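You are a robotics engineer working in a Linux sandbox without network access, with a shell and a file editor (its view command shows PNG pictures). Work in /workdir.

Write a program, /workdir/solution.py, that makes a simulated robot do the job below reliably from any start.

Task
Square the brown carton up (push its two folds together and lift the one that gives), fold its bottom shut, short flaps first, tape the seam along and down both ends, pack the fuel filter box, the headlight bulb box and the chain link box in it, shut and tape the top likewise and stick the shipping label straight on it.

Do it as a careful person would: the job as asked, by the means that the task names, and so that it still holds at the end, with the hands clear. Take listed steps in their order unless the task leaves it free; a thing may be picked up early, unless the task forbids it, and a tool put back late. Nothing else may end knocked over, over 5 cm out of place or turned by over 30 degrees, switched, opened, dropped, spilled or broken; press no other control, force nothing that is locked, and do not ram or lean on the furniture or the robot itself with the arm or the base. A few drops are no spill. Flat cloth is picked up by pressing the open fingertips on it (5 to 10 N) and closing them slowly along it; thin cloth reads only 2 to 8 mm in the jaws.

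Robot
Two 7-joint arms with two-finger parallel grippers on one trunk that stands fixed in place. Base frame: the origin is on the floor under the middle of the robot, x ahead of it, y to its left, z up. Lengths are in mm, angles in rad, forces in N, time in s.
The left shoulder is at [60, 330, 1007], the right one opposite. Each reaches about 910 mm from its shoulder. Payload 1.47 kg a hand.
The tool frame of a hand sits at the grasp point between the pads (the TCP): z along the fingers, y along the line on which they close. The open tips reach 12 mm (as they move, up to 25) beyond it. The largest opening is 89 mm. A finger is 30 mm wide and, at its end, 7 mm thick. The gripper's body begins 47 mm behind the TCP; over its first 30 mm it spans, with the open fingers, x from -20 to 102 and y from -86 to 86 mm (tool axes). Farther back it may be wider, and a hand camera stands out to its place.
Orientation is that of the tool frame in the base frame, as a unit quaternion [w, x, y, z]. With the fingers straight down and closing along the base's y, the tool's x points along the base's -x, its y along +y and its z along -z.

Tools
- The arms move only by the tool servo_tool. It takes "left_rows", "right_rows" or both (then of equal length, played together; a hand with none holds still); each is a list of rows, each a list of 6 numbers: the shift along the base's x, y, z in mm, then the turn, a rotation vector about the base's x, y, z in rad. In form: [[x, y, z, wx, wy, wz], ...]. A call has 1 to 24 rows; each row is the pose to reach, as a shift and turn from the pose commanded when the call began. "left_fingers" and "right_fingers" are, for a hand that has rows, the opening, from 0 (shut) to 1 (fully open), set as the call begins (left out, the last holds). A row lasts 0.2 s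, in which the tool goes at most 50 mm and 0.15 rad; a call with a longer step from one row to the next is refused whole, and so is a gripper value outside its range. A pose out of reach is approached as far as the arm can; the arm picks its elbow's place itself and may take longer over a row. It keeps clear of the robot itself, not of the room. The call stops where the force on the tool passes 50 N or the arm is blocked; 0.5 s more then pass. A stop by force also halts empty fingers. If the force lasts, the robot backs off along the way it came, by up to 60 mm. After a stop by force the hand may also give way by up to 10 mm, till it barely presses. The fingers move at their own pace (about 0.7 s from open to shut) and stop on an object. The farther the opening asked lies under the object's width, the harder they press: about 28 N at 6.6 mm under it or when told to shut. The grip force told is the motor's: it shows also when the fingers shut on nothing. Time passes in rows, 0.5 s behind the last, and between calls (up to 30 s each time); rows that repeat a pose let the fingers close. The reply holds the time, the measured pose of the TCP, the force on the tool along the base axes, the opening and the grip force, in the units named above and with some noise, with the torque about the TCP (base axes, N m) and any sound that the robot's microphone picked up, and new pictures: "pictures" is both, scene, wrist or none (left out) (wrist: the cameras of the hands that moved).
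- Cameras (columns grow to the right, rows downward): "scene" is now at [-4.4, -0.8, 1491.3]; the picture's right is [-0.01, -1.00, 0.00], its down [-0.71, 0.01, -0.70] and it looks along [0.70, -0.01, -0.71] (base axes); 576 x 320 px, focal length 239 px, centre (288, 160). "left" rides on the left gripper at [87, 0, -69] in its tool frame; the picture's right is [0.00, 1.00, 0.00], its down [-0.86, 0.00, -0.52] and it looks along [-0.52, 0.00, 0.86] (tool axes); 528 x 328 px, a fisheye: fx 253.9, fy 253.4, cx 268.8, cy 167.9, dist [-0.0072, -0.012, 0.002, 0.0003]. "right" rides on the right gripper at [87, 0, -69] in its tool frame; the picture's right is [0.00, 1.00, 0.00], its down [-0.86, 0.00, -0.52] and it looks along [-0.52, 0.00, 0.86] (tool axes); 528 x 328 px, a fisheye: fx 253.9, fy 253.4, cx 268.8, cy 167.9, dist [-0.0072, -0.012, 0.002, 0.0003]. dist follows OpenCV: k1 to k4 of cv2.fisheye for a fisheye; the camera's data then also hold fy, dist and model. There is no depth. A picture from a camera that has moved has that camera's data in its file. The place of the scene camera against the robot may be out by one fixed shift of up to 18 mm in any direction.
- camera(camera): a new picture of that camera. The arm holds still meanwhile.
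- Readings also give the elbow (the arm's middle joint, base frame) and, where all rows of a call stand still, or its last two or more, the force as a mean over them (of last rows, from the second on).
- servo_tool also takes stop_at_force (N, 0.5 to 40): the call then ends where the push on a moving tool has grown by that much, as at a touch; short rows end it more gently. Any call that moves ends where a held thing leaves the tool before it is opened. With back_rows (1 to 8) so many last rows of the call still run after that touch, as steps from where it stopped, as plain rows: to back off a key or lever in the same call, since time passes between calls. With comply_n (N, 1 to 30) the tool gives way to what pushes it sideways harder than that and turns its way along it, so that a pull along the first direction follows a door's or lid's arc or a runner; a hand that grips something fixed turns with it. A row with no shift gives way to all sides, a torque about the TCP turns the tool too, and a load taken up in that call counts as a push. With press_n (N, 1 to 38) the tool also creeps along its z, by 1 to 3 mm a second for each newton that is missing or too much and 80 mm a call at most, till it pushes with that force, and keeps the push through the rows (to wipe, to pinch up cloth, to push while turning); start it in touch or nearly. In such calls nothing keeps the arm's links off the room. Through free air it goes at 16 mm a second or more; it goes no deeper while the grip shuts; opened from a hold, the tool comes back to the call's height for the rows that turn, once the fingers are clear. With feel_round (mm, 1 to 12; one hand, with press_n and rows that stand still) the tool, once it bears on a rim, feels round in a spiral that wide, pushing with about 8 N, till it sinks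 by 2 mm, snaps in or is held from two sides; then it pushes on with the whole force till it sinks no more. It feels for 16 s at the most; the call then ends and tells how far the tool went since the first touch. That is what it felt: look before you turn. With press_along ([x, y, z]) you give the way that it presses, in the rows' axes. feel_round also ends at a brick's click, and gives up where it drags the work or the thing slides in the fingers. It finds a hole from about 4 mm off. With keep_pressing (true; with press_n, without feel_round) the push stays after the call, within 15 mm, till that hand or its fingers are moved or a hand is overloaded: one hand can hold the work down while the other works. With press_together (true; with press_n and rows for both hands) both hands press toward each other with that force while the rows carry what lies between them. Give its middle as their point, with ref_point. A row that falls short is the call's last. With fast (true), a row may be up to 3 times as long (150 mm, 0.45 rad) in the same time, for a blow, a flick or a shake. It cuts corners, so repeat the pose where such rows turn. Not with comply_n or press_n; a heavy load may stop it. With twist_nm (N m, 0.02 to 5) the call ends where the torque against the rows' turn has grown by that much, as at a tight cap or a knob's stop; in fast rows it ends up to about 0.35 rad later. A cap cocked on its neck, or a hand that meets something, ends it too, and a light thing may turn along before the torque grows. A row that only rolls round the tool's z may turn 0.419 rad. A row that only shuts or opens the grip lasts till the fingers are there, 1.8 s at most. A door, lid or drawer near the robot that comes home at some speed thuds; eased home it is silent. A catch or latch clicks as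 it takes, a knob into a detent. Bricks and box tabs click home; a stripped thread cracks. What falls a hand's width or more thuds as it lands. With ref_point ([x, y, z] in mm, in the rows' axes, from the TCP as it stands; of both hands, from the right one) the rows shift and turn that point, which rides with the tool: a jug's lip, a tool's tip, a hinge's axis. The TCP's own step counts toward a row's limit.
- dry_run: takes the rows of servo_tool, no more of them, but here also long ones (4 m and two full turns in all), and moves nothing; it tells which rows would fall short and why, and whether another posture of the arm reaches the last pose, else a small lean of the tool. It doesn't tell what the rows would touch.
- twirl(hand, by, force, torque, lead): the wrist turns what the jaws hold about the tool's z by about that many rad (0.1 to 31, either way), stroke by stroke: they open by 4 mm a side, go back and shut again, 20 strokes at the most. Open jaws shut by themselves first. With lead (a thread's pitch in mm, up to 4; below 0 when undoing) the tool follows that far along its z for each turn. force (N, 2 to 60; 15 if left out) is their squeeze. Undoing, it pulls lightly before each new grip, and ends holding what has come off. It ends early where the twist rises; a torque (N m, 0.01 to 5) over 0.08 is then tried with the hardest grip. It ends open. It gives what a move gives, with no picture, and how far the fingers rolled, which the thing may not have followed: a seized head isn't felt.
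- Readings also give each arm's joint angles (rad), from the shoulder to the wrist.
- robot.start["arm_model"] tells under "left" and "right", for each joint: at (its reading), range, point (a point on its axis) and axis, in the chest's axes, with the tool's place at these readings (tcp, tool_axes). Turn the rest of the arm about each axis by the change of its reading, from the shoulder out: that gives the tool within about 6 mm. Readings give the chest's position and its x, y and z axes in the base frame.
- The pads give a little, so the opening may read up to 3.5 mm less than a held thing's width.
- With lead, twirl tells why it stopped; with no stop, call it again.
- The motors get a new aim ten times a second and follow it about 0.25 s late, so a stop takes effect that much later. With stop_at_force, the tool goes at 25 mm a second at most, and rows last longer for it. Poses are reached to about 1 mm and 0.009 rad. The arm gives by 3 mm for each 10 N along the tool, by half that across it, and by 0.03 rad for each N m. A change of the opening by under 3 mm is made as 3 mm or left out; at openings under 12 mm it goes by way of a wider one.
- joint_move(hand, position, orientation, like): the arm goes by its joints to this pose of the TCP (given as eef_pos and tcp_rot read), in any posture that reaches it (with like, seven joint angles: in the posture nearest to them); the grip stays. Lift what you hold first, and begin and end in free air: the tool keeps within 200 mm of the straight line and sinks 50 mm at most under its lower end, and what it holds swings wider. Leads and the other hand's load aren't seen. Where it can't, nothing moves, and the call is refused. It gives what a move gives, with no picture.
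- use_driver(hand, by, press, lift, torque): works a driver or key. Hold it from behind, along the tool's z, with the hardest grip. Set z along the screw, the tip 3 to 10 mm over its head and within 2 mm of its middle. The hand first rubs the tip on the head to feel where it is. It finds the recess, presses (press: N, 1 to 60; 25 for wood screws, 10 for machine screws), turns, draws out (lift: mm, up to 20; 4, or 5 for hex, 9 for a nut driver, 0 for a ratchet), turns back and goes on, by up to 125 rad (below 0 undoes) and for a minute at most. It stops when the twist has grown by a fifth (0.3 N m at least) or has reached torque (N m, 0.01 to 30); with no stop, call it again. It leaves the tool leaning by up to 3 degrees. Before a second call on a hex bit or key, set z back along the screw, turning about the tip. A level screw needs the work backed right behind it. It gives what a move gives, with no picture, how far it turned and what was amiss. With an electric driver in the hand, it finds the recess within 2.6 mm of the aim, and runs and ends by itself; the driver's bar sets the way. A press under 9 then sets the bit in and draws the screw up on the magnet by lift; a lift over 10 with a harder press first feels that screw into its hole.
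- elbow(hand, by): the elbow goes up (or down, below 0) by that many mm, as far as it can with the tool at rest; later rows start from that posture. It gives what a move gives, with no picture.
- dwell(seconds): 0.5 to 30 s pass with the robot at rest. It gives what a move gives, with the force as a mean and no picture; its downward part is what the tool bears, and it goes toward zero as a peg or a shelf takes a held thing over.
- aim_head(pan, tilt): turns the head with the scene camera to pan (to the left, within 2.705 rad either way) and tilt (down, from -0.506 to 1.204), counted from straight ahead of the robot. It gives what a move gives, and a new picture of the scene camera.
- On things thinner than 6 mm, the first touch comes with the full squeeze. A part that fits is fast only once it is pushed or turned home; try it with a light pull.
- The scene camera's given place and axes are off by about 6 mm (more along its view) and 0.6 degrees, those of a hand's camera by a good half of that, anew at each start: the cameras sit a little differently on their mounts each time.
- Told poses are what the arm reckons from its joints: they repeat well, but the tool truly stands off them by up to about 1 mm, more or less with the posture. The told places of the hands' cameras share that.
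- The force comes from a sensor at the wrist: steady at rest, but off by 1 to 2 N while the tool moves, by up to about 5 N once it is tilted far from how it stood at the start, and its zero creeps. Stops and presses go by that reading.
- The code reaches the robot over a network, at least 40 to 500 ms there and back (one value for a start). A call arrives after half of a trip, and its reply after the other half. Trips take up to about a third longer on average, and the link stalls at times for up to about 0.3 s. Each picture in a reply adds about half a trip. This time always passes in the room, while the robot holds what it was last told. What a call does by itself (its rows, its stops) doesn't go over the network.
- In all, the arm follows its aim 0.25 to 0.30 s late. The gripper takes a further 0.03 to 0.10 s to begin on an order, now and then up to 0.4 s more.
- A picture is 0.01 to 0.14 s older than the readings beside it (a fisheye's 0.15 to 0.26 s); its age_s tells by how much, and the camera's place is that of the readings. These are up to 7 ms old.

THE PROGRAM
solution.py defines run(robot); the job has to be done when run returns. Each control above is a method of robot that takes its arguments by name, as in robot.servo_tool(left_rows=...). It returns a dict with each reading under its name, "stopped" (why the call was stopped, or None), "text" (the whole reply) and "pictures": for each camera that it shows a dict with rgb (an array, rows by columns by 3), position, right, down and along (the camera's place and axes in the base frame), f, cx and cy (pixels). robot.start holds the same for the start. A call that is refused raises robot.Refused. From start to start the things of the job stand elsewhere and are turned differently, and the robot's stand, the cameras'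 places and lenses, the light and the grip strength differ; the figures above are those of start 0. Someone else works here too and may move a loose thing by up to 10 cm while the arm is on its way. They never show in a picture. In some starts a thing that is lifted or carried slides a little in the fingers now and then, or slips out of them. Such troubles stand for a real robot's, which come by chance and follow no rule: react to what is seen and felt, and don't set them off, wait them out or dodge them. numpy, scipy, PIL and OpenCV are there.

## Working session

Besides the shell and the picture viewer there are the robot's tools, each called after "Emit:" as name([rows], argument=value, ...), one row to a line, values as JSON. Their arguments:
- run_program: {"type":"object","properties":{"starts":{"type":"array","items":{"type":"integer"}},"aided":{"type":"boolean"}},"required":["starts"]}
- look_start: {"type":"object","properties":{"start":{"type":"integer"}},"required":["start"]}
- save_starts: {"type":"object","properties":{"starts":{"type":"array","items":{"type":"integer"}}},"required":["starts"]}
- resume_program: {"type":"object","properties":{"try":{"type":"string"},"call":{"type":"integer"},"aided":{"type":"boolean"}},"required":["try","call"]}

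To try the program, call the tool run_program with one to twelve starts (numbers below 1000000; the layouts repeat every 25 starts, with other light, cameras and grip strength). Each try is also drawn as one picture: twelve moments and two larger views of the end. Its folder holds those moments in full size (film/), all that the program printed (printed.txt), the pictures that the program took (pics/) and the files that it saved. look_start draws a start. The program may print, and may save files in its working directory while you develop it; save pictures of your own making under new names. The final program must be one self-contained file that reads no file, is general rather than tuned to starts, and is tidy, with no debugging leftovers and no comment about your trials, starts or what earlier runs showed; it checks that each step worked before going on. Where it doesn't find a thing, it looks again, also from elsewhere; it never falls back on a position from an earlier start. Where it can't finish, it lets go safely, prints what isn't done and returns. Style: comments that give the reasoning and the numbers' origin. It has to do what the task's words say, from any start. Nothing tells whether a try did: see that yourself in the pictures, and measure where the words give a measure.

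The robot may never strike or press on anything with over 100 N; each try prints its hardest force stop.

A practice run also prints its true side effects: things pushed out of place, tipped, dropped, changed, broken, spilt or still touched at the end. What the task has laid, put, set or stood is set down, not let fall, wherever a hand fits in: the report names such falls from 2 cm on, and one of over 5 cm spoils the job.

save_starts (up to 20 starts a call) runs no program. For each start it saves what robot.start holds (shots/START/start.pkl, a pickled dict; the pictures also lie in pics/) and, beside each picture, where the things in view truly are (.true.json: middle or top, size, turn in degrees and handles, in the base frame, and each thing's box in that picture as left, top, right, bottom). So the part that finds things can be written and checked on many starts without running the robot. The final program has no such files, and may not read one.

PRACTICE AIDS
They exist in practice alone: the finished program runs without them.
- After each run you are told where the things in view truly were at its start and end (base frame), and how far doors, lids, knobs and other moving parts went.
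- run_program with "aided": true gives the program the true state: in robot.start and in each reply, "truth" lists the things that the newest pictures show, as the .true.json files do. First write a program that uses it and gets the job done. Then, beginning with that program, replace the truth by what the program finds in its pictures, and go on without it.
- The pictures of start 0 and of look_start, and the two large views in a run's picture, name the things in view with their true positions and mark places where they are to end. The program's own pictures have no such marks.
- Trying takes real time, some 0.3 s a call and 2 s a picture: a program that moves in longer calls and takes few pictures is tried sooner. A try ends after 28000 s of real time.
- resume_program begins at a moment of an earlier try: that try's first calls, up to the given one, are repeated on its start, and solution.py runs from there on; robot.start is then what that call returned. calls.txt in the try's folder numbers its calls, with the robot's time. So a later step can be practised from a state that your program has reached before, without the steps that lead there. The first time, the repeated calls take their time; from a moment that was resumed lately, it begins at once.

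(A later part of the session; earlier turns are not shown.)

```bash
cd /workdir; ls -la prog prog_v3 tools; cat prog/a_base.py
```

```text
prog:
total 100
drwxr-xr-x  2 agent agent  4096 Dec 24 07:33 .
drwxr-xr-x 13 agent agent  4096 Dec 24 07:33 ..
-rw-r--r--  1 agent agent  7772 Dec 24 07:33 a_base.py
-rw-r--r--  1 agent agent 13642 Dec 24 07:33 b_vision.py
-rw-r--r--  1 agent agent 11691 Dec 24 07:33 c_poses.py
-rw-r--r--  1 agent agent  8748 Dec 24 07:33 d_arms.py
-rw-r--r--  1 agent agent 36481 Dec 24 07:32 e_job.py
-rw-r--r--  1 agent agent  6591 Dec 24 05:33 z_dev.py

prog_v3:
total 100
drwxr-xr-x  2 agent agent  4096 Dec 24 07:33 .
drwxr-xr-x 13 agent agent  4096 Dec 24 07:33 ..
-rw-r--r--  1 agent agent  6825 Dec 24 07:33 a_base.py
-rw-r--r--  1 agent agent 13283 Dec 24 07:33 b_vision.py
-rw-r--r--  1 agent agent  8914 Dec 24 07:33 c_arms.py
-rw-r--r--  1 agent agent  8515 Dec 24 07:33 d_poses.py
-rw-r--r--  1 agent agent 36481 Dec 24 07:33 e_job.py
-rw-r--r--  1 agent agent  6591 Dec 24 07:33 z_dev.py

tools:
total 208
drwxr-xr-x  2 agent agent  4096 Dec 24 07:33 .
drwxr-xr-x 13 agent agent  4096 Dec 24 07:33 ..
-rw-r--r--  1 agent agent   431 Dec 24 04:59 a.py
-rwxr-xr-x  1 agent agent   492 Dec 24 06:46 all.sh
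-rw-r--r--  1 agent agent   910 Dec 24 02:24 build.py
-rw-r--r--  1 agent agent   822 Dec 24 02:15 chroma.py
-rw-r--r--  1 agent agent   952 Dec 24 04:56 coll.py
-rw-r--r--  1 agent agent  6900 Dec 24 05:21 ed1.py
-rw-r--r--  1 agent agent 23355 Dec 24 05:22 ed2.py
-rw-r--r--  1 agent agent  1311 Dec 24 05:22 ed3.py
-rw-r--r--  1 agent agent  2770 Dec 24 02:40 emu.py
-rw-r--r--  1 agent agent   530 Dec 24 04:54 ft.py
-rw-r--r--  1 agent agent  1121 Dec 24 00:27 ikscan.py
-rwxr-xr-x  1 agent agent   356 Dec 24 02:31 last.sh
-rw-r--r--  1 agent agent   655 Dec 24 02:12 lay.py
-rwxr-xr-x  1 agent agent   392 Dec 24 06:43 lg.sh
-rw-r--r--  1 agent agent   463 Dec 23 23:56 mont.py
-rw-r--r--  1 agent agent   612 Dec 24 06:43 pp.py
-rw-r--r--  1 agent agent   458 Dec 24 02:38 q.py
-rw-r--r--  1 agent agent   475 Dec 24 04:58 qq.py
-rw-r--r--  1 agent agent  1089 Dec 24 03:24 roll.py
-rw-r--r--  1 agent agent   953 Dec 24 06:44 slides.py
-rw-r--r--  1 agent agent   446 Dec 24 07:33 sub.py
-rwxr-xr-x  1 agent agent   409 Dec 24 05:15 sum.sh
-rw-r--r--  1 agent agent   497 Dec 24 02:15 t1.py
-rw-r--r--  1 agent agent   680 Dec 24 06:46 t10.py
-rw-r--r--  1 agent agent   277 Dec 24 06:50 t11.py
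-rw-r--r--  1 agent agent   643 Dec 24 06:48 t12.py
-rw-r--r--  1 agent agent   351 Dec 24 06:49 t13.py
-rw-r--r--  1 agent agent   720 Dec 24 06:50 t14.py
-rw-r--r--  1 agent agent  1330 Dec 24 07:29 t15.py
-rw-r--r--  1 agent agent   854 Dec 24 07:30 t16.py
-rw-r--r--  1 agent agent   741 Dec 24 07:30 t17.py
-rw-r--r--  1 agent agent  1560 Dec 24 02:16 t2.py
-rw-r--r--  1 agent agent   469 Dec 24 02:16 t3.py
-rw-r--r--  1 agent agent  1228 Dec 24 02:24 t4.py
-rw-r--r--  1 agent agent  1843 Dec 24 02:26 t5.py
-rw-r--r--  1 agent agent  1523 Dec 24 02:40 t6.py
-rw-r--r--  1 agent agent  4620 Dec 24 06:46 t7.py
-rw-r--r--  1 agent agent   692 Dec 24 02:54 t8.py
-rw-r--r--  1 agent agent  1367 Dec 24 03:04 t9.py
-rw-r--r--  1 agent agent  1169 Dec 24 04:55 tails.py
-rw-r--r--  1 agent agent   702 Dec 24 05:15 tr.py
-rw-r--r--  1 agent agent  1511 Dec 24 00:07 vis.py
-rw-r--r--  1 agent agent   665 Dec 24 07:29 vt.py
"""Erects, tapes, packs and labels a shipping carton with two arms.

The flat carton is opened by its folds into a lying tube and stood bottom up. Its flaps are folded and held by the
left hand while the right one rolls the tape gun over them. Two quarter turns set it on its bottom; it is packed,
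shut and taped in the same way, and labelled. Each step is checked by sight, force or sound, and tried again after
a new look if it failed.

Lengths are in mm, forces in N, angles in degrees. A pose is (position, rotation matrix). The carton's axes are
x across the seam (away from the robot), y along the seam (to the left) and z up, from the middle of its four walls.
"""
import contextlib
import itertools
import math
from collections import namedtuple

import cv2
import numpy as np
from numpy.linalg import norm
from scipy.spatial.transform import Rotation


class Setback(Exception):
    """A step did not come out as planned; it may be tried again after a new look."""


# ================================================================ geometry

def V(*values):
    return np.array(values, float)


X, Y, UP = np.eye(3)


def sind(angle):
    return math.sin(math.radians(angle))


def cosd(angle):
    return math.cos(math.radians(angle))


def wrap(angle):
    return (angle + 180) % 360 - 180


def unit(v):
    return v / norm(v)


def heading(v):
    return math.degrees(math.atan2(v[1], v[0]))


def Ry(angle):
    c, s = cosd(angle), sind(angle)
    return V([c, 0, s], [0, 1, 0], [-s, 0, c])


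def Rz(angle):
    c, s = cosd(angle), sind(angle)
    return V([c, -s, 0], [s, c, 0], [0, 0, 1])


def turn_between(Ra, Rb):
    """The rotation vector (rad) that takes one orientation to another."""
    return Rotation.from_matrix(Rb @ Ra.T).as_rotvec()


def turned(R, rotation_vector):
    return Rotation.from_rotvec(rotation_vector).as_matrix() @ R


def moved(pose, shift):
    return pose[0] + shift, pose[1]


def blend(a, b, part):
    return a[0] + (b[0] - a[0]) * part, turned(a[1], turn_between(a[1], b[1]) * part)


def ori(azimuth, tilt=0, roll=0):
    """Fingers down, then swung by tilt toward the azimuth. With no roll the camera is on that side."""
    return Rz(azimuth) @ Ry(-tilt) @ np.diag([1., -1., -1.]) @ Rz(roll)


def put(point, R, offset):
    """The pose that brings a point of the tool (offset, in tool axes) to a point of the room."""
    return point - R @ V(*offset), R


class Place(namedtuple('Place', 'p yaw')):
    """Where a thing stands: a point on the table and a turn about the vertical."""

    def at(self, x=0, y=0, z=0):
        return self.p + self.vector(x, y, z)

    def vector(self, x, y, z):
        return Rz(self.yaw) @ V(x, y, z)

    def shifted(self, x=0, y=0):
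        return Place(self.at(x, y), self.yaw)

    def raised(self, z):
        return Place(self.at(z=z), self.yaw)


# ================================================================ the robot (from its description and arm model)

LEFT, RIGHT = HANDS = 'left', 'right'
SIDE = {LEFT: 1, RIGHT: -1}
SHOULDER = {LEFT: V(60, 330, 1007), RIGHT: V(60, -330, 1007)}
OPEN = 89
TIP = 24.6                      # the shut fingertips, beyond the TCP
EDGE, FINGER = 15, 7            # half a finger's width, and its thickness
WRIST, WRIST_OFFSET = 247, 76   # the sixth joint lies this far behind and beside the TCP
CAMERA = V(87, 0, -69)
CAMERA_AXES = {'right': Y, 'down': V(-0.856, 0, -0.517), 'along': V(-0.517, 0, 0.856)}


def tip_reach(gap):
    """The fingers swing on links, so their tips stand out less as they open."""
    return float(np.interp(gap, [0, 30, 45, 60, 75, OPEN], [TIP, 25.3, 24, 21.5, 17.7, 12.5]))


def wrist_place(hand, pose):
    """Where the sixth joint comes to lie: off the tool's axis, toward the shoulder."""
    z = pose[1][:, 2]
    back = pose[0] - WRIST * z
    out = back - SHOULDER[hand]
    return back - WRIST_OFFSET * unit(out - z * (out @ z))


def in_reach(hand, pose):
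    """Upper arm and forearm make 649 mm; 625 leaves the elbow a little bent."""
    return norm(wrist_place(hand, pose) - SHOULDER[hand]) < 625


def leaned_into_reach(hand, pose):
    """The pose, tilted about the TCP as far as it takes to bring the wrist within reach."""
    axis = unit(np.cross(pose[0] - SHOULDER[hand], UP))
    leaned = [(pose[0], turned(pose[1], axis * angle)) for angle in np.arange(0, 1, .05)]
    return next((other for other in leaned if in_reach(hand, other)), pose)


def hand_points(pose, gap):
    """Points on the outside of a gripper."""
    tip, half = tip_reach(gap), gap / 2
    finger = [(half + out, tip - back) for out, back in ((0, 0), (FINGER, 0), (8, 30), (16, 45), (34, 58))]
    knuckle = 52 + .8 * half, -38 - .6 * half
    points = [(x, y, z) for x in (-EDGE, 0, EDGE) for y, z in (*finger, knuckle)]
    points += [(x, y, z) for y in (0, 45) for x, z in ((-20, -47), (20, -47), (-38, -80), (38, -80))]  # body
    points += [(102, 20, -58), (72, 20, -75), (-62, 25, -105), (-62, 25, -145)]                 # camera and plug
    points = V(*points)
    return np.vstack([points, points * [1, -1, 1]]) @ pose[1].T + pose[0]


# ================================================================ the things (sizes as measured on them)

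TABLE = 800
BOARD = 3.5
HALF_L, HALF_W = 105, 75            # the carton's inside; its creases lie on the inner faces
SHORT_HINGE, LONG_HINGE = 44, 48    # from the middle to the creases of the short and the long flaps
FLAP = 76
LID = LONG_HINGE + BOARD            # from the middle to a shut end
RIM = LONG_HINGE + FLAP             # from the middle to an open end
FOLD = HALF_L + HALF_W              # from the middle of the flat carton to either fold
LYING = HALF_W + BOARD              # height of the middle when the carton lies on a long wall
LABEL_HEIGHT = 75                   # the 114 x 76 label lies on a stand, with its near end sticking out

FLAT, GUN, LABEL = 'flat carton', 'tape gun', 'label'
Box = namedtuple('Box', 'colour length width height')
BOXES = {'fuel filter box': Box('yellow', 100, 50, 45),
         'headlight bulb box': Box('blue', 85, 45, 40),
         'chain link box': Box('green', 65, 40, 28)}

# An upright block on the table, with its outline widened and rounded off by a radius.
Block = namedtuple('Block', 'place half_x half_y height radius', defaults=[0])


def blocks_of(name, place):
    """The room that a loose thing takes up."""
    if name in BOXES:
        box = BOXES[name]
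        return [Block(place, box.length / 2, box.width / 2, box.height)]
    if name == FLAT:
        return [Block(place, RIM, FOLD, 3 * BOARD)]
    if name == LABEL:       # with the column and the foot of its stand
        return [Block(place.shifted(5), 63, 39, LABEL_HEIGHT + 2), Block(place.shifted(18), 55, 55, 15)]
    return [Block(place.shifted(10), 70, 12, 42),               # the gun's handle,
            Block(place.shifted(130, 28), 0, 0, 58, 56),        # roll
            Block(place.shifted(215, -15), 20, 15, 58, 15)]     # and nose


def clearance(points, blocks):
    """The least distance from the points to the blocks; 0 if one is inside."""
    least = math.inf
    for block in blocks:
        local = (points - block.place.p) @ Rz(block.place.yaw)
        aside = norm(np.maximum(abs(local[:, :2]) - (block.half_x, block.half_y), 0), axis=1) - block.radius
        least = min(least, np.hypot(np.maximum(aside, 0), np.maximum(local[:, 2] - block.height, 0)).min())
    return least


def footprint(place, half_x, half_y):
    """Points over a rectangle on the table, 26 mm apart at most, so that no box can stand between them."""
    xs, ys = (np.linspace(-h, h, int(h / 13) + 2) for h in (half_x, half_y))
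    return (xs[:, None, None] * X + ys[None, :, None] * Y).reshape(-1, 3) @ Rz(place.yaw).T + place.p
```

```bash
cd /workdir; cat prog/c_poses.py; cat prog/d_arms.py
```

```text
# ================================================================ how the hands meet the work

def view_pose(hand, target, distance):
    """A pose whose camera has the target in the part of the picture that the fingers leave free."""
    azimuth = heading(target - SHOULDER[hand]) if hand == LEFT else 0
    aim = V(-sind(19), 0, cosd(19))     # 12 degrees above the picture's middle
    for tilt in range(19, 60, 5):       # straight down where the arm reaches, else aslant
        pose = put(target, ori(azimuth, tilt), CAMERA + aim * distance)
        if in_reach(hand, pose):
            break
    return pose


def pressing(point, azimuth, tilt, gap=0, finger=0):
    """The lower edge of tilted fingertips on a point: the middle of the jaws, or the inner face of one (+1, -1)."""
    return put(point, ori(azimuth, tilt), (-EDGE, finger * gap / 2, tip_reach(gap)))


def carton_block(place, stance):
    return Block(place, RIM if stance is TUBE else LYING, HALF_L + BOARD, stance.top)


# ---------------------------------------------------------------- the flat carton

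STOP = FOLD + 7     # where the left fingers wait for the left fold
SLIDE = 100         # the carton is slid right as it opens, so that its overbend (150 cos 45) needs no more room


def swung(flat, end, angle):
    """Pushed sideways near one end (+1 or -1), a sheet turns about a point 80 mm beyond its middle."""
    return Place(flat.at(y=-80 * end), flat.yaw + angle).shifted(y=80 * end)


def swing_pose(flat, end, sense, back=0):
    """Shut fingers against the flap tips near one end, on the side from which they turn the carton in this sense."""
    return put(flat.at(end * sense * (RIM + EDGE - 1 + back), 155 * end, 2.5), ori(0), (0, 0, TIP))


def squaring_poses(flat, angle, squeeze):
    """Both hands at the folds, with the short walls raised by the angle.

    The folds only give if they are pushed at the height of their creases (3.5 and 9.5 mm), so each hand bears with
    one edge of a tilted fingertip. The right jaws are 25 mm open, so that they straddle their fold as it rises.
    """
    stop = STOP - np.interp(angle, [25, 85], [0, SLIDE])
    left = flat.at(0, stop, np.interp(angle, [25, 85], [BOARD, 15]))
    radius = 2 * HALF_W - squeeze
    right = flat.at(0, stop - 2 * HALF_L - radius * cosd(angle), max(BOARD + radius * sind(angle), 9.5))
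    left_tilt, right_tilt = np.interp(angle, [25, 85], [14, 42]), np.interp(angle, [60, 100], [15, 6])
    return {LEFT: put(left, ori(flat.yaw - 90, left_tilt, -90), (0, FINGER, TIP)),
            RIGHT: put(right, ori(flat.yaw + 90, right_tilt, 90), (0, 25 / 2, tip_reach(25)))}


# ---------------------------------------------------------------- turning and folding

LEAST_LEAN = 20     # of the right hand at the end of a quarter turn; its camera then stays above the label
HIGH_GRIP = 15      # how far above its middle the hands hold a carton that comes to stand low
WIDE = 130          # from the middle to fingers that clear the short walls
TIGHT = 100         # and to fingers that hold them: 8 mm of squeeze a side make 10 N


def clamp_poses(point, yaw, lean, half):
    """Shut fingertips against both short walls, half mm to either side of a point.

    The left ones bear with one corner, as a pivot. The right ones bear with a whole edge, which turns the carton
    as they lean.
    """
    axis = Rz(yaw) @ Y
    tilt = 45 - .6 * min(yaw, 0)        # keeps the right wrist from coming too near its shoulder
    return {LEFT: put(point + half * axis, ori(yaw - 90, 42, -70), (EDGE, FINGER, TIP)),
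            RIGHT: put(point - half * axis, Rz(yaw) @ Ry(lean) @ ori(90, tilt, 90), (0, -FINGER, TIP))}


def on_flap(middle, inward, angle, radius, aside):
    """A point on the outside of the flap that folds toward inward (carton axes), radius mm from its crease."""
    crease = LONG_HINGE * UP - HALF_W * inward if inward[0] else SHORT_HINGE * UP - HALF_L * inward
    along, outward = cosd(angle) * UP + sind(angle) * inward, sind(angle) * UP - cosd(angle) * inward
    return middle.at(*crease + radius * along + BOARD * outward + aside * (Y if inward[0] else X))


def left_flap_pose(middle, angle):
    """The end face of the shut left fingers rolls over the flap, from its upper edge to its lower one."""
    upper = angle < 32
    point = on_flap(middle, -Y, angle, np.interp(angle, [32, 90], [68, 56]) - (0 if upper else 2 * EDGE), -12)
    return put(point, ori(middle.yaw - 90, 90 - 32), (EDGE if upper else -EDGE, 0, TIP))


def right_flap_pose(middle, angle):
    """One finger of the open right hand folds this flap, and the other comes down on the left flap.

    Both short flaps are met 12 mm this side of their middle, which leaves the far flap room to come in.
    """
    return pressing(on_flap(middle, Y, angle, HALF_L - OPEN / 2, -12), middle.yaw, 10, OPEN, 1)


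def far_flap_pose(middle, angle, above):
    """The edge of the shut left fingers across the far flap's tip, beside the right hand."""
    return put(on_flap(middle, -X, angle, FLAP, 65) + above * UP, ori(middle.yaw - 90, 38, -90), (0, -FINGER, TIP))


def near_flap_pose(middle, angle):
    """One finger of the left hand, 48 mm open, folds the near flap, and the other comes down on the far flap."""
    return pressing(on_flap(middle, X, angle, HALF_W - 24, 70), middle.yaw - 90, 45, 48, 1)


# ---------------------------------------------------------------- taping

GUN_GRIP = V(35, 0, 33)     # the TCP on the 23 mm handle, close to the gun's weight
GUN_TILT = 45               # of the hand on the handle; so the wrist has the range for the whole stroke
ROLLER = V(236, -33, 29.5) - GUN_GRIP
# The handle's angle above the way along the seam. The gun's plate clears the first wall from 85 degrees on,
# and the last one up to 45.
STEEP_PITCH, LOW_PITCH = 95, 40
# How far the roller gives way (mm per N, carton axes): the arm's give, and the wrist's on a lever of 200 mm.
ROLLER_GIVE = {STEEP_PITCH: V([0, 0, 0], [0, 1.4, 0], [0, 0, .35]),
               LOW_PITCH: V([0, 0, 0], [0, 1.3, -.47], [0, -.47, .55])}
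TAPE_HOLDS = -30            # with the roller this far along, a third of the seam is stuck and holds the flaps


def at_pitch(values, pitch):
    """What is known for the steep and the low pitch, for one between them."""
    part = (pitch - LOW_PITCH) / (STEEP_PITCH - LOW_PITCH)
    return part * values[STEEP_PITCH] + (1 - part) * values[LOW_PITCH]


def gun_grasp(gun, tilt):
    return gun.at(*GUN_GRIP), ori(gun.yaw, tilt)


def gun_pose(roller, yaw, pitch):
    """The right hand with the gun upright in the plane of the seam, and its roller at a point."""
    nose = -(cosd(pitch) * Y + sind(pitch) * UP)
    axes = Rz(yaw) @ np.column_stack([nose, np.cross(-X, nose), -X])
    return roller - axes @ ROLLER, axes @ ori(0, GUN_TILT)


def roller_place(middle, pose):
    """The converse of gun_pose: the roller's y and z in the carton's axes, and the pitch."""
    axes = Rz(-middle.yaw) @ pose[1] @ ori(0, GUN_TILT).T
    _, y, z = Rz(-middle.yaw) @ (pose[0] - middle.p) + axes @ ROLLER
    return y, z, heading(-axes[1:, 0])


def tape_stroke():
    """(roller's middle, surface normal, pitch) in carton axes: 60 mm up the right end, along the seam, 60 mm down.

    The roller is 12.5 mm in radius and the creases are notched, so it rounds a corner on an arc of 18 mm.
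    """
    def point(y, z, slope, pitch):
        normal = sind(slope) * Y + cosd(slope) * UP
        return V(0, y, z) + 18 * normal, normal, pitch
    return ([point(-102, z, -90, STEEP_PITCH) for z in (-10, 0, 12, 24, 36)]
            + [point(-102, 46, slope, np.interp(slope, [-90, 0], [STEEP_PITCH, 85])) for slope in range(-90, 1, 15)]
            + [point(y, 46, 0, np.interp(y, [TAPE_HOLDS, 10, 85], [85, 78, LOW_PITCH])) for y in range(-90, 91, 15)]
            + [point(102, 46, slope, LOW_PITCH) for slope in range(0, 91, 15)]
            + [point(102, z, 90, LOW_PITCH) for z in (40, 32, 22, 11, 0, -10)])


def way_aside(middle):
    """Poses that take the left hand off the seam and down on the near flap, 58 mm from the seam.

    It lies down in the plane of its arm, so that the wrist bends downward, under the right forearm. Then it swings
    and rolls out of the way of the right hand's camera.
    """
    point = middle.at(-58, 0, LID)
    azimuth = heading(point - SHOULDER[LEFT])
    hold = put(point, ori(azimuth + 20, 72, 50), (-EDGE, FINGER, TIP))
    return [*(pressing(point + V(-45, 55, 25), azimuth, tilt) for tilt in (35, 70)), moved(hold, V(-20, 15, 25)), hold]


# ---------------------------------------------------------------- packing

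# In the carton the gripper (147 mm wide round the largest box) fits only on the middle line, so the boxes go end to
# end and on top of each other. The tilt, and the grip off the box's middle, keep camera and plug off the flaps.
Slot = namedtuple('Slot', 'y tilt grip')
SLOTS = Slot(48, 0, 13), Slot(-53, 25, -18)
FLOOR, CEILING = 2 * BOARD, LID + SHORT_HINGE       # the inside of the shut carton, over the table
WIDEST_GAP = 52.5                                   # that the knuckles have room for between the long walls


def box_grasp(box, place, tilt, grip, cant=0):
    """The fingertips 18 mm down the sides of a box, with the camera toward its yaw.

    The hand tilts along the box, grips it so far off its middle, and may cant sideways, away from a neighbour.
    """
    R = Rz(place.yaw + 90) @ Ry(cant) @ ori(-90, tilt)
    return put(place.at(grip, 0, box.height - 18), R, (0, 0, tip_reach(box.width)))


def slot_pose(carton, box, slot, floor):
    """The left hand with a box in or above a slot, its bottom so high.

    An upright hand is out of reach high up, so there it leans back; the box then keeps that much off the wall.
    """
    place = Place(carton.at(0, slot.y, floor), carton.yaw - 90)
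    lean = 0 if slot.tilt else np.interp(floor, [60, 145], [0, 20])
    return box_grasp(box, place.shifted(lean), slot.tilt + lean, slot.grip)


# ---------------------------------------------------------------- labelling

# The left hand lies down and rises here, close in and in the plane of its arm. So its wrist always bends the same
# way: up for taking the label, and down, where it reaches farther, for laying it on.
LEVEL = V(525, 125, 1010), ori(-24, 85, -90)
STEEP = V(525, 125, 1070), ori(-24, 35, -90)


def label_grasp(label, height, tilt, skew):
    """Jaws one above the other, 18 mm over the label's near end and skew degrees off its length."""
    return put(label.at(-39, 0, height), ori(label.yaw + skew, tilt, -90), (0, 0, TIP))


def label_approach(label, skew):
    """The jaws slide over the label, aslant to keep the knuckles off the table.

    They rise before they shut, or they would lever it against its stand.
    """
    return [label_grasp(label.shifted(x), LABEL_HEIGHT + z, 62, skew) for x, z in ((-35, -6), (0, -4), (0, 7))]


def pinch_skew(label, carton):
    """The least skew at which the hand clears the carton on its way to the label, and its wrist isn't over it."""
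    for skew in range(0, -31, -3):
        points = np.vstack([hand_points(pose, 30) for pose in label_approach(label, skew)])
        if label.yaw + skew < 24 and clearance(points, [carton_block(carton, TOP_TAPED)]) > 22:
            break
    return skew


def label_target(carton):
    """Lengthwise on the far top flap, as the carton's leaflet shows it, and 8 mm in from the edge."""
    return Place(carton.at(32), carton.yaw - 90)


def label_pat(label, along, above):
    """The right fingers, 30 mm open, on the label on the carton."""
    return pressing(label.at(along, 0, TOP_TAPED.top + above), label.yaw + 180, 35, 30)

# ================================================================ moving

# Out of each other's way, and higher than the standing carton.
REST = {LEFT: (V(450, 260, 1130), ori(-30, 25)), RIGHT: (V(450, -560, 1130), ori(20, 25))}

# Joint angles (rad): the usual posture, and those for taping. The right elbow out leaves the last joint its range,
# and the left elbow back lets the right forearm pass.
ELBOW_UP = 0, -.2, 0, 1.7, 0, 1.3, 0
ELBOW_OUT = 1, -.8, -.8, 2.2, -.7, .9, -1
ELBOW_BACK = .95, .6, -.75, 2.2, .7, -.7, -.9

ARM_GIVE = .6       # mm per N, of an arm pressing down with tilted fingers
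MOST_ROWS = 24      # in one call
LADEN = {'step': 30, 'turn': .1}    # the pace with something in the hand, two thirds of the usual one


class Arms:
    """The robot's controls, in absolute poses."""

    def __init__(self, robot):
        self.robot = robot
        self.readings = dict(robot.start)
        self.aim = {hand: self.pose(hand) for hand in HANDS}    # the commanded poses
        self.holding = dict.fromkeys(HANDS)                     # the pose in which a held thing was taken
        self.mount = dict.fromkeys(HANDS, np.zeros(3))          # how far the cameras sit off their told places
        self.cast = dict.fromkeys(HANDS, 0)                     # and how they tint their pictures
        self.pressure = {}                                      # the upward force that a pressing hand should read
        self.heard = ''                                         # all sounds since it was last emptied

    def call(self, control, **arguments):
        reply = getattr(self.robot, control)(**arguments)
        self.readings.update(reply)
        self.heard += str(reply.get('heard', ''))
        for hand in HANDS:
            if self.holding[hand] and self.gap(hand) < 10:      # half of the thinnest load, the gun's handle
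                self.holding[hand], self.aim[hand] = None, self.pose(hand)
                raise Setback(f'the {hand} hand has lost its load')
        return reply

    def pose(self, hand):
        w, x, y, z = self.readings[hand + '_tcp_rot']
        return V(*self.readings[hand + '_eef_pos']), Rotation.from_quat([x, y, z, w]).as_matrix()

    def force(self, hand):
        return V(*self.readings[hand + '_force'])

    def gap(self, hand):
        return self.readings[hand + '_finger_gap']

    def wait(self, seconds=.5):
        self.call('dwell', seconds=seconds)

    def unwind(self, hand, pose, posture=ELBOW_UP):
        """Goes by the joints to a pose; the posture's first angle counts from the pose's direction."""
        x, y, z, w = Rotation.from_matrix(pose[1]).as_quat().tolist()
        swing = -SIDE[hand] * math.radians(heading(pose[0] - SHOULDER[hand]))
        for _ in range(2):
            try:
                self.call('joint_move', hand=hand, position=pose[0].tolist(), orientation=[w, x, y, z],
                          like=[swing + posture[0], *posture[1:]])
                break
            except self.robot.Refused:      # the joints' way would swing too wide: get nearer first
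                self.move(hand, pose)
                self.call('elbow', hand=hand, by=200)
        self.wait()
        self.aim[hand] = self.pose(hand)

    def rows(self, stages, step, turn):
        """The stages, cut into rows of step mm and turn rad at most."""
        rows, last = [], self.aim
        for stage in stages:
            count = math.ceil(max(max(norm(p - last[hand][0]) / step, norm(turn_between(last[hand][1], R)) / turn, 1)
                                  for hand, (p, R) in stage.items()))
            rows += [{hand: blend(last[hand], stage[hand], (i + 1) / count) for hand in stage} for i in range(count)]
            last = stage
        return rows

    def path(self, stages, gaps=None, step=45, turn=.14, touch=None):
        """Takes one hand or both through the stages, each {hand: pose}; the usual pace is just under the robot's most.

        With touch (N) it ends at a contact, and tells whether there was one.
        """
        hands, rows = list(stages[0]), self.rows(stages, step, turn)
        for first in range(0, len(rows), MOST_ROWS):
            batch = rows[first:first + MOST_ROWS]
            arguments = {'stop_at_force': touch} if touch else {}
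            for hand in hands:
                p, R = self.aim[hand]
                arguments[hand + '_rows'] = [np.r_[row[hand][0] - p, turn_between(R, row[hand][1])].tolist()
                                             for row in batch]
                if gaps and not first:
                    arguments[hand + '_fingers'] = gaps[hand] / OPEN
            reply = self.call('servo_tool', **arguments)
            stopped = reply['stopped'] or ('out of reach' in reply['text'] and 'a pose is out of reach')
            if not stopped:
                self.aim.update(batch[-1])
                continue
            self.aim.update({hand: self.pose(hand) for hand in hands})
            if 'left the tool' in stopped and not any(self.holding[hand] for hand in hands):
                # Only card that lay between open fingers has come away: go on from the nearest row.
                done = np.argmin([sum(norm(row[hand][0] - self.aim[hand][0]) for hand in hands) for row in batch])
                return self.path(rows[first + done:], None, step, turn, touch)
            if touch and 'as was asked' in stopped:
                return True
            raise Setback(stopped)
        return False

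    def move(self, hand, *poses, gap=None, **pace):
        return self.path([{hand: pose} for pose in poses], None if gap is None else {hand: gap}, **pace)

    def shift(self, hand, by, **pace):
        return self.move(hand, moved(self.aim[hand], by), **pace)

    def grip(self, hand, gap):
        self.move(hand, self.aim[hand], gap=min(gap, OPEN))

    def travel(self, goals, over, gaps=None, **pace):
        """Takes the hands to {hand: pose}: up to the height over, across, and down."""
        stages = [{}, {}, {}]
        for hand, goal in goals.items():
            if norm(self.force(hand)) < 3 and norm(self.aim[hand][0] - self.pose(hand)[0]) > 5:
                self.aim[hand] = self.pose(hand)        # it has given way, as both hands do at a touch of either
            start, end = (moved(pose, max(over - pose[0][2], 0) * UP) for pose in (self.aim[hand], goal))
            # Half way as seen from the resting hand, so that the wrist never takes the way past its limit.
            rest = REST[hand][1]
            half = turned(rest, (turn_between(rest, start[1]) + turn_between(rest, end[1])) / 2)
            for stage, pose in zip(stages, (start, ((start[0] + end[0]) / 2, half), end)):
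                stage[hand] = leaned_into_reach(hand, pose)
        self.path([*stages, goals], gaps, **pace)

    def rest(self, hand):
        """Takes a hand aside. Its elbow drifts from move to move, and is set right here, in free air."""
        if norm(self.aim[hand][0] - REST[hand][0]) > 5:
            with contextlib.suppress(Setback):      # where the straight way is barred, the joints find another
                self.travel({hand: REST[hand]}, REST[hand][0][2])
            self.unwind(hand, REST[hand])

    def bear(self, hand, pose, newtons, idle=None):
        """Presses down where the pose just touches; tells how far below it the hand came.

        idle is the upward force read in free air, if the hand isn't there now.
        """
        self.pressure[hand] = newtons + (self.force(hand)[2] if idle is None else idle)
        self.move(hand, moved(pose, -ARM_GIVE * newtons * UP), step=8)
        self.keep_bearing(hand)
        return pose[0][2] - self.pose(hand)[0][2]

    def keep_bearing(self, hand):
        """Brings a pressing hand to within 2 N of its force, which is as good as the sensor."""
        for _ in range(8):
            missing = self.pressure[hand] - self.force(hand)[2]
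            if abs(missing) < 2:
                break
            self.shift(hand, -np.clip(ARM_GIVE * missing, -5, 4) * UP)

    def picture(self, hand):
        self.wait()     # the arm is still settling after a move, and a picture is up to 0.26 s old
        pic = self.call('camera', camera=hand)['pictures'][hand]
        return dict(pic, position=V(*pic['position']) + self.pose(hand)[1] @ self.mount[hand], cast=self.cast[hand])

    def calibrate(self, hand, point):
        """Finds how a camera sits, from the open fingertips against three patches of bright table near a point."""
        pics = []
        for shift in (V(0, 70, 250), V(-50, 0, 250), V(0, -70, 250)):
            self.move(hand, (point + shift, ori(0, 45)), gap=OPEN)
            pics.append(self.picture(hand))
        self.mount[hand] = mount_error(pics)
```

```bash
cd /workdir; sed -n 1,330p prog/e_job.py
```

```text
# ---------------------------------------------------------------- the job

TRIES = 6               # for each step
LIFT = 80               # of a thing that is picked up; it then clears the label's stand
WORK_DEPTH = 395        # of the table's front part; behind it stand things that are no part of the job

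# From where the table is searched: each hand's own half first, then the rest of what it can see.
STATIONS = {LEFT: [V(610, 110, TABLE), V(560, -100, TABLE), V(680, 300, TABLE)],
            RIGHT: [V(610, -380, TABLE), V(580, -620, TABLE), V(560, -120, TABLE)]}


def together(stages):
    return {hand: [stage[hand] for stage in stages] for hand in stages[0]}


class Job(Arms):
    def __init__(self, robot):
        super().__init__(robot)
        self.places = {}            # the loose things on the table, as last seen
        self.near_edge = self.left_edge = None
        self.carton = self.stance = None        # once it is squared
        self.bench = None           # where the carton is worked on
        self.hold = None            # where the left hand holds the shut flaps down: 'seam' or 'aside'
        self.gun_home = None        # where the tape gun belongs, until it is seen there again
        self.label_skew = None      # how the label lies in the left jaws, while it does

    # ------------------------------------------------------------ finding things and room

    def over(self):
        """A height of the TCP at which the fingers, and a box in them, pass over everything."""
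        return TABLE + (self.stance.top if self.stance else LABEL_HEIGHT) + 75

    def survey(self):
        for hand in HANDS:
            self.unwind(hand, view_pose(hand, STATIONS[hand][0], 480))
        for hand, names in ((LEFT, [*BOXES, LABEL]), (RIGHT, [GUN, FLAT])):
            station = STATIONS[hand][0]
            self.rest(OTHER[hand])
            self.calibrate(hand, station)
            pic = self.look(hand, station, 480, self.over())
            pic['cast'] = self.cast[hand] = colour_cast(pic, WOOD if hand == LEFT else CARD)
            if hand == LEFT:
                self.near_edge, self.left_edge = table_edges(pic, station)
            for name in names:
                self.locate(name, spot(pic, name, station, 330))

    def locate(self, name, glimpse=None):
        """Looks closely where a thing was last seen, and searches the table if it isn't there."""
        hand, distance = (RIGHT, 370) if name in (FLAT, GUN) else (LEFT, 320)
        place = glimpse or self.places.get(name)
        for station in [None, *STATIONS[hand]]:
            if station is not None:
                place = spot(self.look(hand, station, 480, self.over()), name, station, 330)
            if place:
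                place = spot(self.look(hand, place.p, distance, self.over()), name, place.p, 120)
            if place:
                self.places[name] = place
                return place
        raise Setback(f'the {name} is nowhere to be seen')

    def measure(self, *stances):
        """Looks at the carton, from two places if need be. Notes where it is and which of the stances it fits best."""
        if not self.hold:
            self.rest(LEFT)
        for aside, farther in ((0, 0), (-60, 70)):
            target = self.carton.at(0, self.stance.aside + aside, self.stance.top)
            pic = self.look(RIGHT, target, self.stance.distance + farther, self.over())
            for reach, spread in ((25, 8), (125, 40)):
                fits = [(*match(pic, stance.model, self.carton.raised(stance.top), reach, spread), stance) for stance in stances]
                score, place, stance = max(fits, key=lambda fit: fit[0] - fit[2].least)
                if score > stance.least:
                    self.carton, self.stance = place.raised(-stance.top), stance
                    return pic
        raise Setback(f'the carton is not seen {stances[0].name}')

    def blocks(self, names):
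        return [block for name in names if name in self.places for block in blocks_of(name, self.places[name])]

    def others(self, name):
        """All that stands about one thing."""
        return self.blocks(set(self.places) - {name}) + ([carton_block(self.carton, self.stance)] if self.stance else [])

    def find_room(self, wish, points, stages, feet, toll=lambda place: 0):
        """The place nearest to wish for some work, and the points that it needs free there.

        For the work at wish, points are what the carton sweeps, stages the hands' poses, and feet the points that
        have to be over the table. Label and gun must be clear; a box can be moved, which counts as 50 mm of way.
        toll tells what else speaks against a place, also in mm.
        """
        points = np.vstack([points] + [hand_points(pose, 25) for stage in stages for pose in stage.values()])
        back = Block(Place(V(self.near_edge + WORK_DEPTH + 300, 0, TABLE), 0), 300, 1000, 60)
        fixed, boxes = self.blocks([LABEL, GUN]) + [back], self.blocks(BOXES)
        least, best = math.inf, None
        for shift in sorted((V(x, y, 0) for x, y in itertools.product(range(-250, 251, 10), repeat=2)), key=norm):
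            if norm(shift) >= least:
                break
            if min(foot[0] for foot in feet) + shift[0] < self.near_edge:
                continue
            if not all(in_reach(hand, moved(pose, shift)) for stage in stages for hand, pose in stage.items()):
                continue
            free = clearance(points + shift, fixed)
            cost = norm(shift) + 8 * max(15 - free, 0) + 50 * sum(clearance(points + shift, [box]) < 10 for box in boxes)
            cost += toll(Place(wish.p + shift, wish.yaw))
            if free > 6 and cost < least:
                least, best = cost, shift
        return None if best is None else (Place(wish.p + best, wish.yaw), points + best)

    def clear_away(self, points):
        """Parks the boxes that stand among the points; tells whether there were any."""
        names = [name for name in BOXES if clearance(points, self.blocks([name])) < 10]
        for name in sorted(names, key=lambda name: -self.places[name].p[1]):
            self.park(name, points)
        return bool(names)

    # ------------------------------------------------------------ picking and setting down

    def close_in(self, hand, name, grasp, hover):
        """Hovers over a thing until it is seen where it was expected: someone may have moved it meanwhile."""
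        for _ in range(4):
            expected = self.places[name]
            self.travel({hand: moved(grasp(), hover * UP)}, self.over(), {hand: OPEN})
            place = spot_near(self.picture(hand), name, expected, 14, 6, .05)
            self.places[name] = place or self.locate(name)
            if place and norm(place.p - expected.p) < 8:
                return
        raise Setback(f'the {name} is not where it was seen')

    def reach_down(self, hand, name, pose):
        if self.move(hand, pose, touch=5) and self.pose(hand)[0][2] > pose[0][2] + 4:
            raise Setback(f'the fingers met something above the {name}')

    def confirm(self, hand, name, place, tolerance):
        """A last look, from the fingers, that the thing was not moved while they came down."""
        seen = spot_near(self.picture(hand), name, place, 14, 6, .08)
        if not seen or norm(seen.p - place.p) > tolerance:
            raise Setback(f'the {name} is not at the fingers as planned')

    def box_grip(self, name, ways, margin=3):
        """Of the ways (turn, tilt, grip, cant) to hold a box, the one with the most room: (pose, opening, way), or None."""
        box, place, blocks = BOXES[name], self.places[name], self.others(name)
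        best, most = None, -math.inf
        for way, play in itertools.product(ways, (24, 14)):
            turn, tilt, grip, cant = way
            pose = box_grasp(box, Place(place.p, place.yaw + turn), tilt, grip, cant)
            opening = (box.length if turn % 180 else box.width) + play
            twist = abs(wrap(place.yaw + turn - heading(place.p - SHOULDER[LEFT])))
            points = hand_points(pose, opening)
            if opening > OPEN or twist > 125 or points[:, 2].min() < TABLE or not in_reach(LEFT, moved(pose, LIFT * UP)):
                continue
            free = clearance(points, blocks)
            merit = min(free, 15) + play / 2 - twist / 20 - tilt / 10 - abs(cant)
            if free > margin and merit > most:
                best, most = (pose, opening, way), merit
        return best

    def pick_box(self, name, ways):
        def plan():
            found = self.box_grip(name, ways)
            if not found:
                raise Setback(f'the fingers have no room at the {name}')
            return found
        self.rest(RIGHT)
        self.close_in(LEFT, name, lambda: plan()[0], LIFT)
        box, (pose, opening, way) = BOXES[name], plan()
        self.move(LEFT, moved(pose, LIFT * UP), gap=opening)
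        self.reach_down(LEFT, name, pose)
        widths = [box.length] if way[0] % 180 else [box.width, box.height]
        self.take(LEFT, name, [width + 14 * abs(sind(way[3])) for width in widths])     # canted jaws stand wider
        self.confirm(LEFT, name, self.places[name].raised(LIFT), 9)     # down on the table the label may hide it
        return way

    def take(self, hand, name, widths):
        """Shuts the jaws and lifts; their gap has to be one of the thing's widths, less what the pads give."""
        self.grip(hand, 0)
        if all(abs(self.gap(hand) + 1.5 - width) > 4 for width in widths):
            self.grip(hand, min(widths[0] + 20, OPEN))
            raise Setback(f'the jaws missed the {name}')
        self.holding[hand] = self.aim[hand]
        self.shift(hand, LIFT * UP, step=15)

    def set_down(self, hand, pose, gap, deeper=8):
        """Lowers the held thing till it is borne, and opens the jaws. It may have slid down in them."""
        self.wait()
        borne = self.move(hand, moved(pose, 10 * UP), touch=6) or self.move(hand, moved(pose, -deeper * UP), step=2, touch=3)
        if not borne or self.pose(hand)[0][2] - pose[0][2] > 18:
            raise Setback('the load does not come to rest where it should')
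        self.holding[hand] = None
        self.grip(hand, min(gap, OPEN))

    def put_back(self, hand):
        """Returns the held thing, if any, to where it was taken from."""
        pose = self.holding[hand]
        if pose:
            self.travel({hand: moved(pose, 40 * UP)}, self.over() if hand == LEFT else pose[0][2] + LIFT, step=30, turn=.1)
            self.set_down(hand, pose, self.gap(hand) + (12 if hand == LEFT else 35))
            self.shift(hand, LIFT * UP)

    def park(self, name, keep_free):
        """Moves a box to an open spot on the left of the table, lengthwise to the arm."""
        box, blocks = BOXES[name], self.others(name)

        def merit(place):
            room = min(clearance(footprint(place, box.length / 2, box.width / 2), blocks),
                       clearance(keep_free, blocks_of(name, place)))
            return min(room, 70) - norm(place.p - V(500, 250, TABLE)) / 20
        spots = [Place(V(x, y, TABLE), 0) for x in np.arange(self.near_edge + 65, 690, 20)
                 for y in np.arange(60, self.left_edge - 50, 20) if norm((x, y) - SHOULDER[LEFT][:2]) > 410]
        target = max(spots, key=merit)
        turn, *way = self.pick_box(name, list(itertools.product((0, 90, 180, 270), (0, 20, 40), (0, -15), range(-24, 25, 6))))
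        pose = box_grasp(box, Place(target.p, -(turn % 180)), *way)
        self.travel({LEFT: moved(pose, 30 * UP)}, self.over(), step=30)
        self.set_down(LEFT, pose, self.gap(LEFT) + 20)
        self.places[name] = target
        self.shift(LEFT, 60 * UP)

    # ------------------------------------------------------------ squaring up

    def room_to_square(self, flat):
        stages = [squaring_poses(flat, angle, squeeze) for angle, squeeze in ((0, -22), (25, 0), (45, 0), (65, 0), (85, 0))]
        stages.append(clamp_poses(flat.at(0, STOP - SLIDE - HALF_L, LYING), flat.yaw, 0, 130))
        feet = [flat.at(-30, y) for y in (-FOLD - 25, FOLD + 25)]
        return self.find_room(flat, footprint(flat, RIM, FOLD + 5), stages, feet)

    def room_to_swing(self, flat, end, angle):
        places = [swung(flat, end, angle * part) for part in (0, .5, 1)]
        stages = [{RIGHT: swing_pose(place, end, np.sign(angle), 15)} for place in places]
        return self.find_room(flat, np.vstack([footprint(place, RIM + 5, FOLD + 5) for place in places]), stages,
                              [place.p - 90 * X for place in places])

    def plan_flat(self, flat):
        """Room to square the flat carton as it is turned, or else to turn it further: (room, end to push, angle)."""
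        room = abs(flat.yaw) < 33 and self.room_to_square(flat)
        if room:
            return room, 0, 0
        angle = np.clip(-flat.yaw, -30, 30)
        for end in (-1, 1):
            room = self.room_to_swing(flat, end, angle)
            if room and abs(angle) > 5:
                return room, end, angle
        raise Setback('there is no room to open the carton')

    def lay_out(self):
        """Slides and turns the flat carton till its bottom faces the robot and both hands get at its folds."""
        for _ in range(20):
            self.rest(LEFT)
            flat = self.locate(FLAT)
            (target, needed), end, angle = self.plan_flat(flat)
            half_way = Place((flat.p + target.p) / 2, flat.yaw)
            if self.clear_away(np.vstack([needed, footprint(half_way, RIM, FOLD)])):
                continue
            if norm(target.p - flat.p) > 5:
                # Fingers grip card better than the table does, but it lags by about a seventh of the way.
                self.travel({RIGHT: moved(drag_pose(flat), 12 * UP)}, self.over())
                self.bear(RIGHT, drag_pose(flat), 7)
                self.shift(RIGHT, 1.15 * (target.p - flat.p), step=8)
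            elif angle:
                sense = np.sign(angle)
                start = swing_pose(flat, end, sense, 15)
                self.travel({RIGHT: moved(start, 20 * UP)}, self.over(), {RIGHT: 0})
                self.move(RIGHT, start, *(swing_pose(swung(flat, end, a), end, sense) for a in np.linspace(0, angle, 5)), step=8)
            else:
                return flat
            self.shift(RIGHT, 40 * UP, step=15)
        raise Setback('the flat carton does not follow the fingers')

    def square(self):
        self.stance = None
        flat = self.lay_out()
        start = squaring_poses(flat, 0, -36)
        self.travel({hand: moved(pose, 20 * UP) for hand, pose in start.items()}, self.over(), {LEFT: 0, RIGHT: 0})
        level = {}      # the creases are met to a millimetre only if each hand has felt the table
        for hand in HANDS:
            self.shift(hand, -36 * UP, step=2, touch=2)
            level[hand] = hand_points(self.pose(hand), 0)[:, 2].min() - TABLE
            if abs(level[hand]) > 3:
                raise Setback('a finger did not come down beside the carton')
        self.confirm(LEFT, FLAT, flat, 15)

        def poses(angle, squeeze):
            return {hand: moved(pose, level[hand] * UP) for hand, pose in squaring_poses(flat, angle, squeeze).items()}
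        self.path(together([poses(0, -36), poses(0, -18)]), step=6)
        self.grip(RIGHT, 25)
        idle = self.force(RIGHT)
        # The arms give way: 22 mm of squeeze make the 15 to 20 N under which the fold starts to rise.
        self.path(together([poses(0, 22)]), step=4)
        self.path(together([poses(angle, 22) for angle in (5, 8, 12, 18, 25)]), step=3)
        if norm(self.force(RIGHT) - idle) < 4:
            raise Setback('the fold did not give')
        self.path(together([poses(a, np.interp(a, [25, 60], [22, 5])) for a in range(30, 86, 5)]), step=8)
        # The left hand has to leave now, so the right one presses down till friction alone holds the carton.
        self.path(together([poses(88, 10)]), step=4)
        self.move(LEFT, *(moved(self.aim[LEFT], flat.at(0, y, z) - flat.p) for y, z in ((12, 0), (110, 170))))
        # Creases spring back by some 48 degrees, so the walls are bent to 135, which is as far as they go.
        self.move(RIGHT, *(poses(a, np.interp(a, [95, 120], [10, 4]))[RIGHT] for a in range(95, 136, 10)), step=8)
        self.wait(2)
        self.move(RIGHT, *(poses(a, 4)[RIGHT] for a in (125, 115, 105, 95, 90)), step=8)
        self.shift(RIGHT, flat.at(0, -10, 40) - flat.p, step=8)
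        self.carton, self.stance = flat.shifted(y=STOP - SLIDE - HALF_L), TUBE
        self.measure(TUBE)
        del self.places[FLAT]

    # ------------------------------------------------------------ turning the carton

    def find_bench(self):
        """Where the carton can be turned, folded, packed and taped; at best midway in both arms' ranges."""
        wish = Place(V(500, -180, TABLE), 0)
        stages = [clamp_poses(wish.at(z=LID + HIGH_GRIP), 0, LEAST_LEAN, 130),
                  {LEFT: slot_pose(wish, BOXES['headlight bulb box'], SLOTS[1], 107)}, {LEFT: far_flap_pose(wish.raised(RIM), 0, 15)}]
        swept = np.vstack([footprint(wish.shifted(-20), 110, HALF_L + 10), footprint(wish, 35, 165)])   # by carton and gun
        room = self.find_room(wish, swept, stages, [wish.at(-84)], lambda place: -6 * pinch_skew(self.places[LABEL], place))
        if not room:
            raise Setback('there is no room to stand the carton')
        return room

    def quarter_turn(self, before, after):
        """Tips the carton's near side up and sets it on the bench, from one stance to the next.

        The right hand leans back at first and forward at last, as evenly as the things under its camera allow.
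        """
        self.measure(before, after)
        if self.stance is after:
            return
        grip = HIGH_GRIP if after is TOP_OPEN else 0

        def poses(place, height, lean, half):
            return clamp_poses(place.at(*height * UP + Ry(lean - last) @ UP * grip), place.yaw, lean, half)
        wide, tight = 130, 100          # 8 mm of squeeze a side make 10 N
        high = 200                      # the corners swing 147 mm wide
        for last in range(40, LEAST_LEAN - 1, -5):
            if clearance(hand_points(poses(self.bench, after.middle, last, wide)[RIGHT], 0), self.blocks(self.places)) > 12:
```

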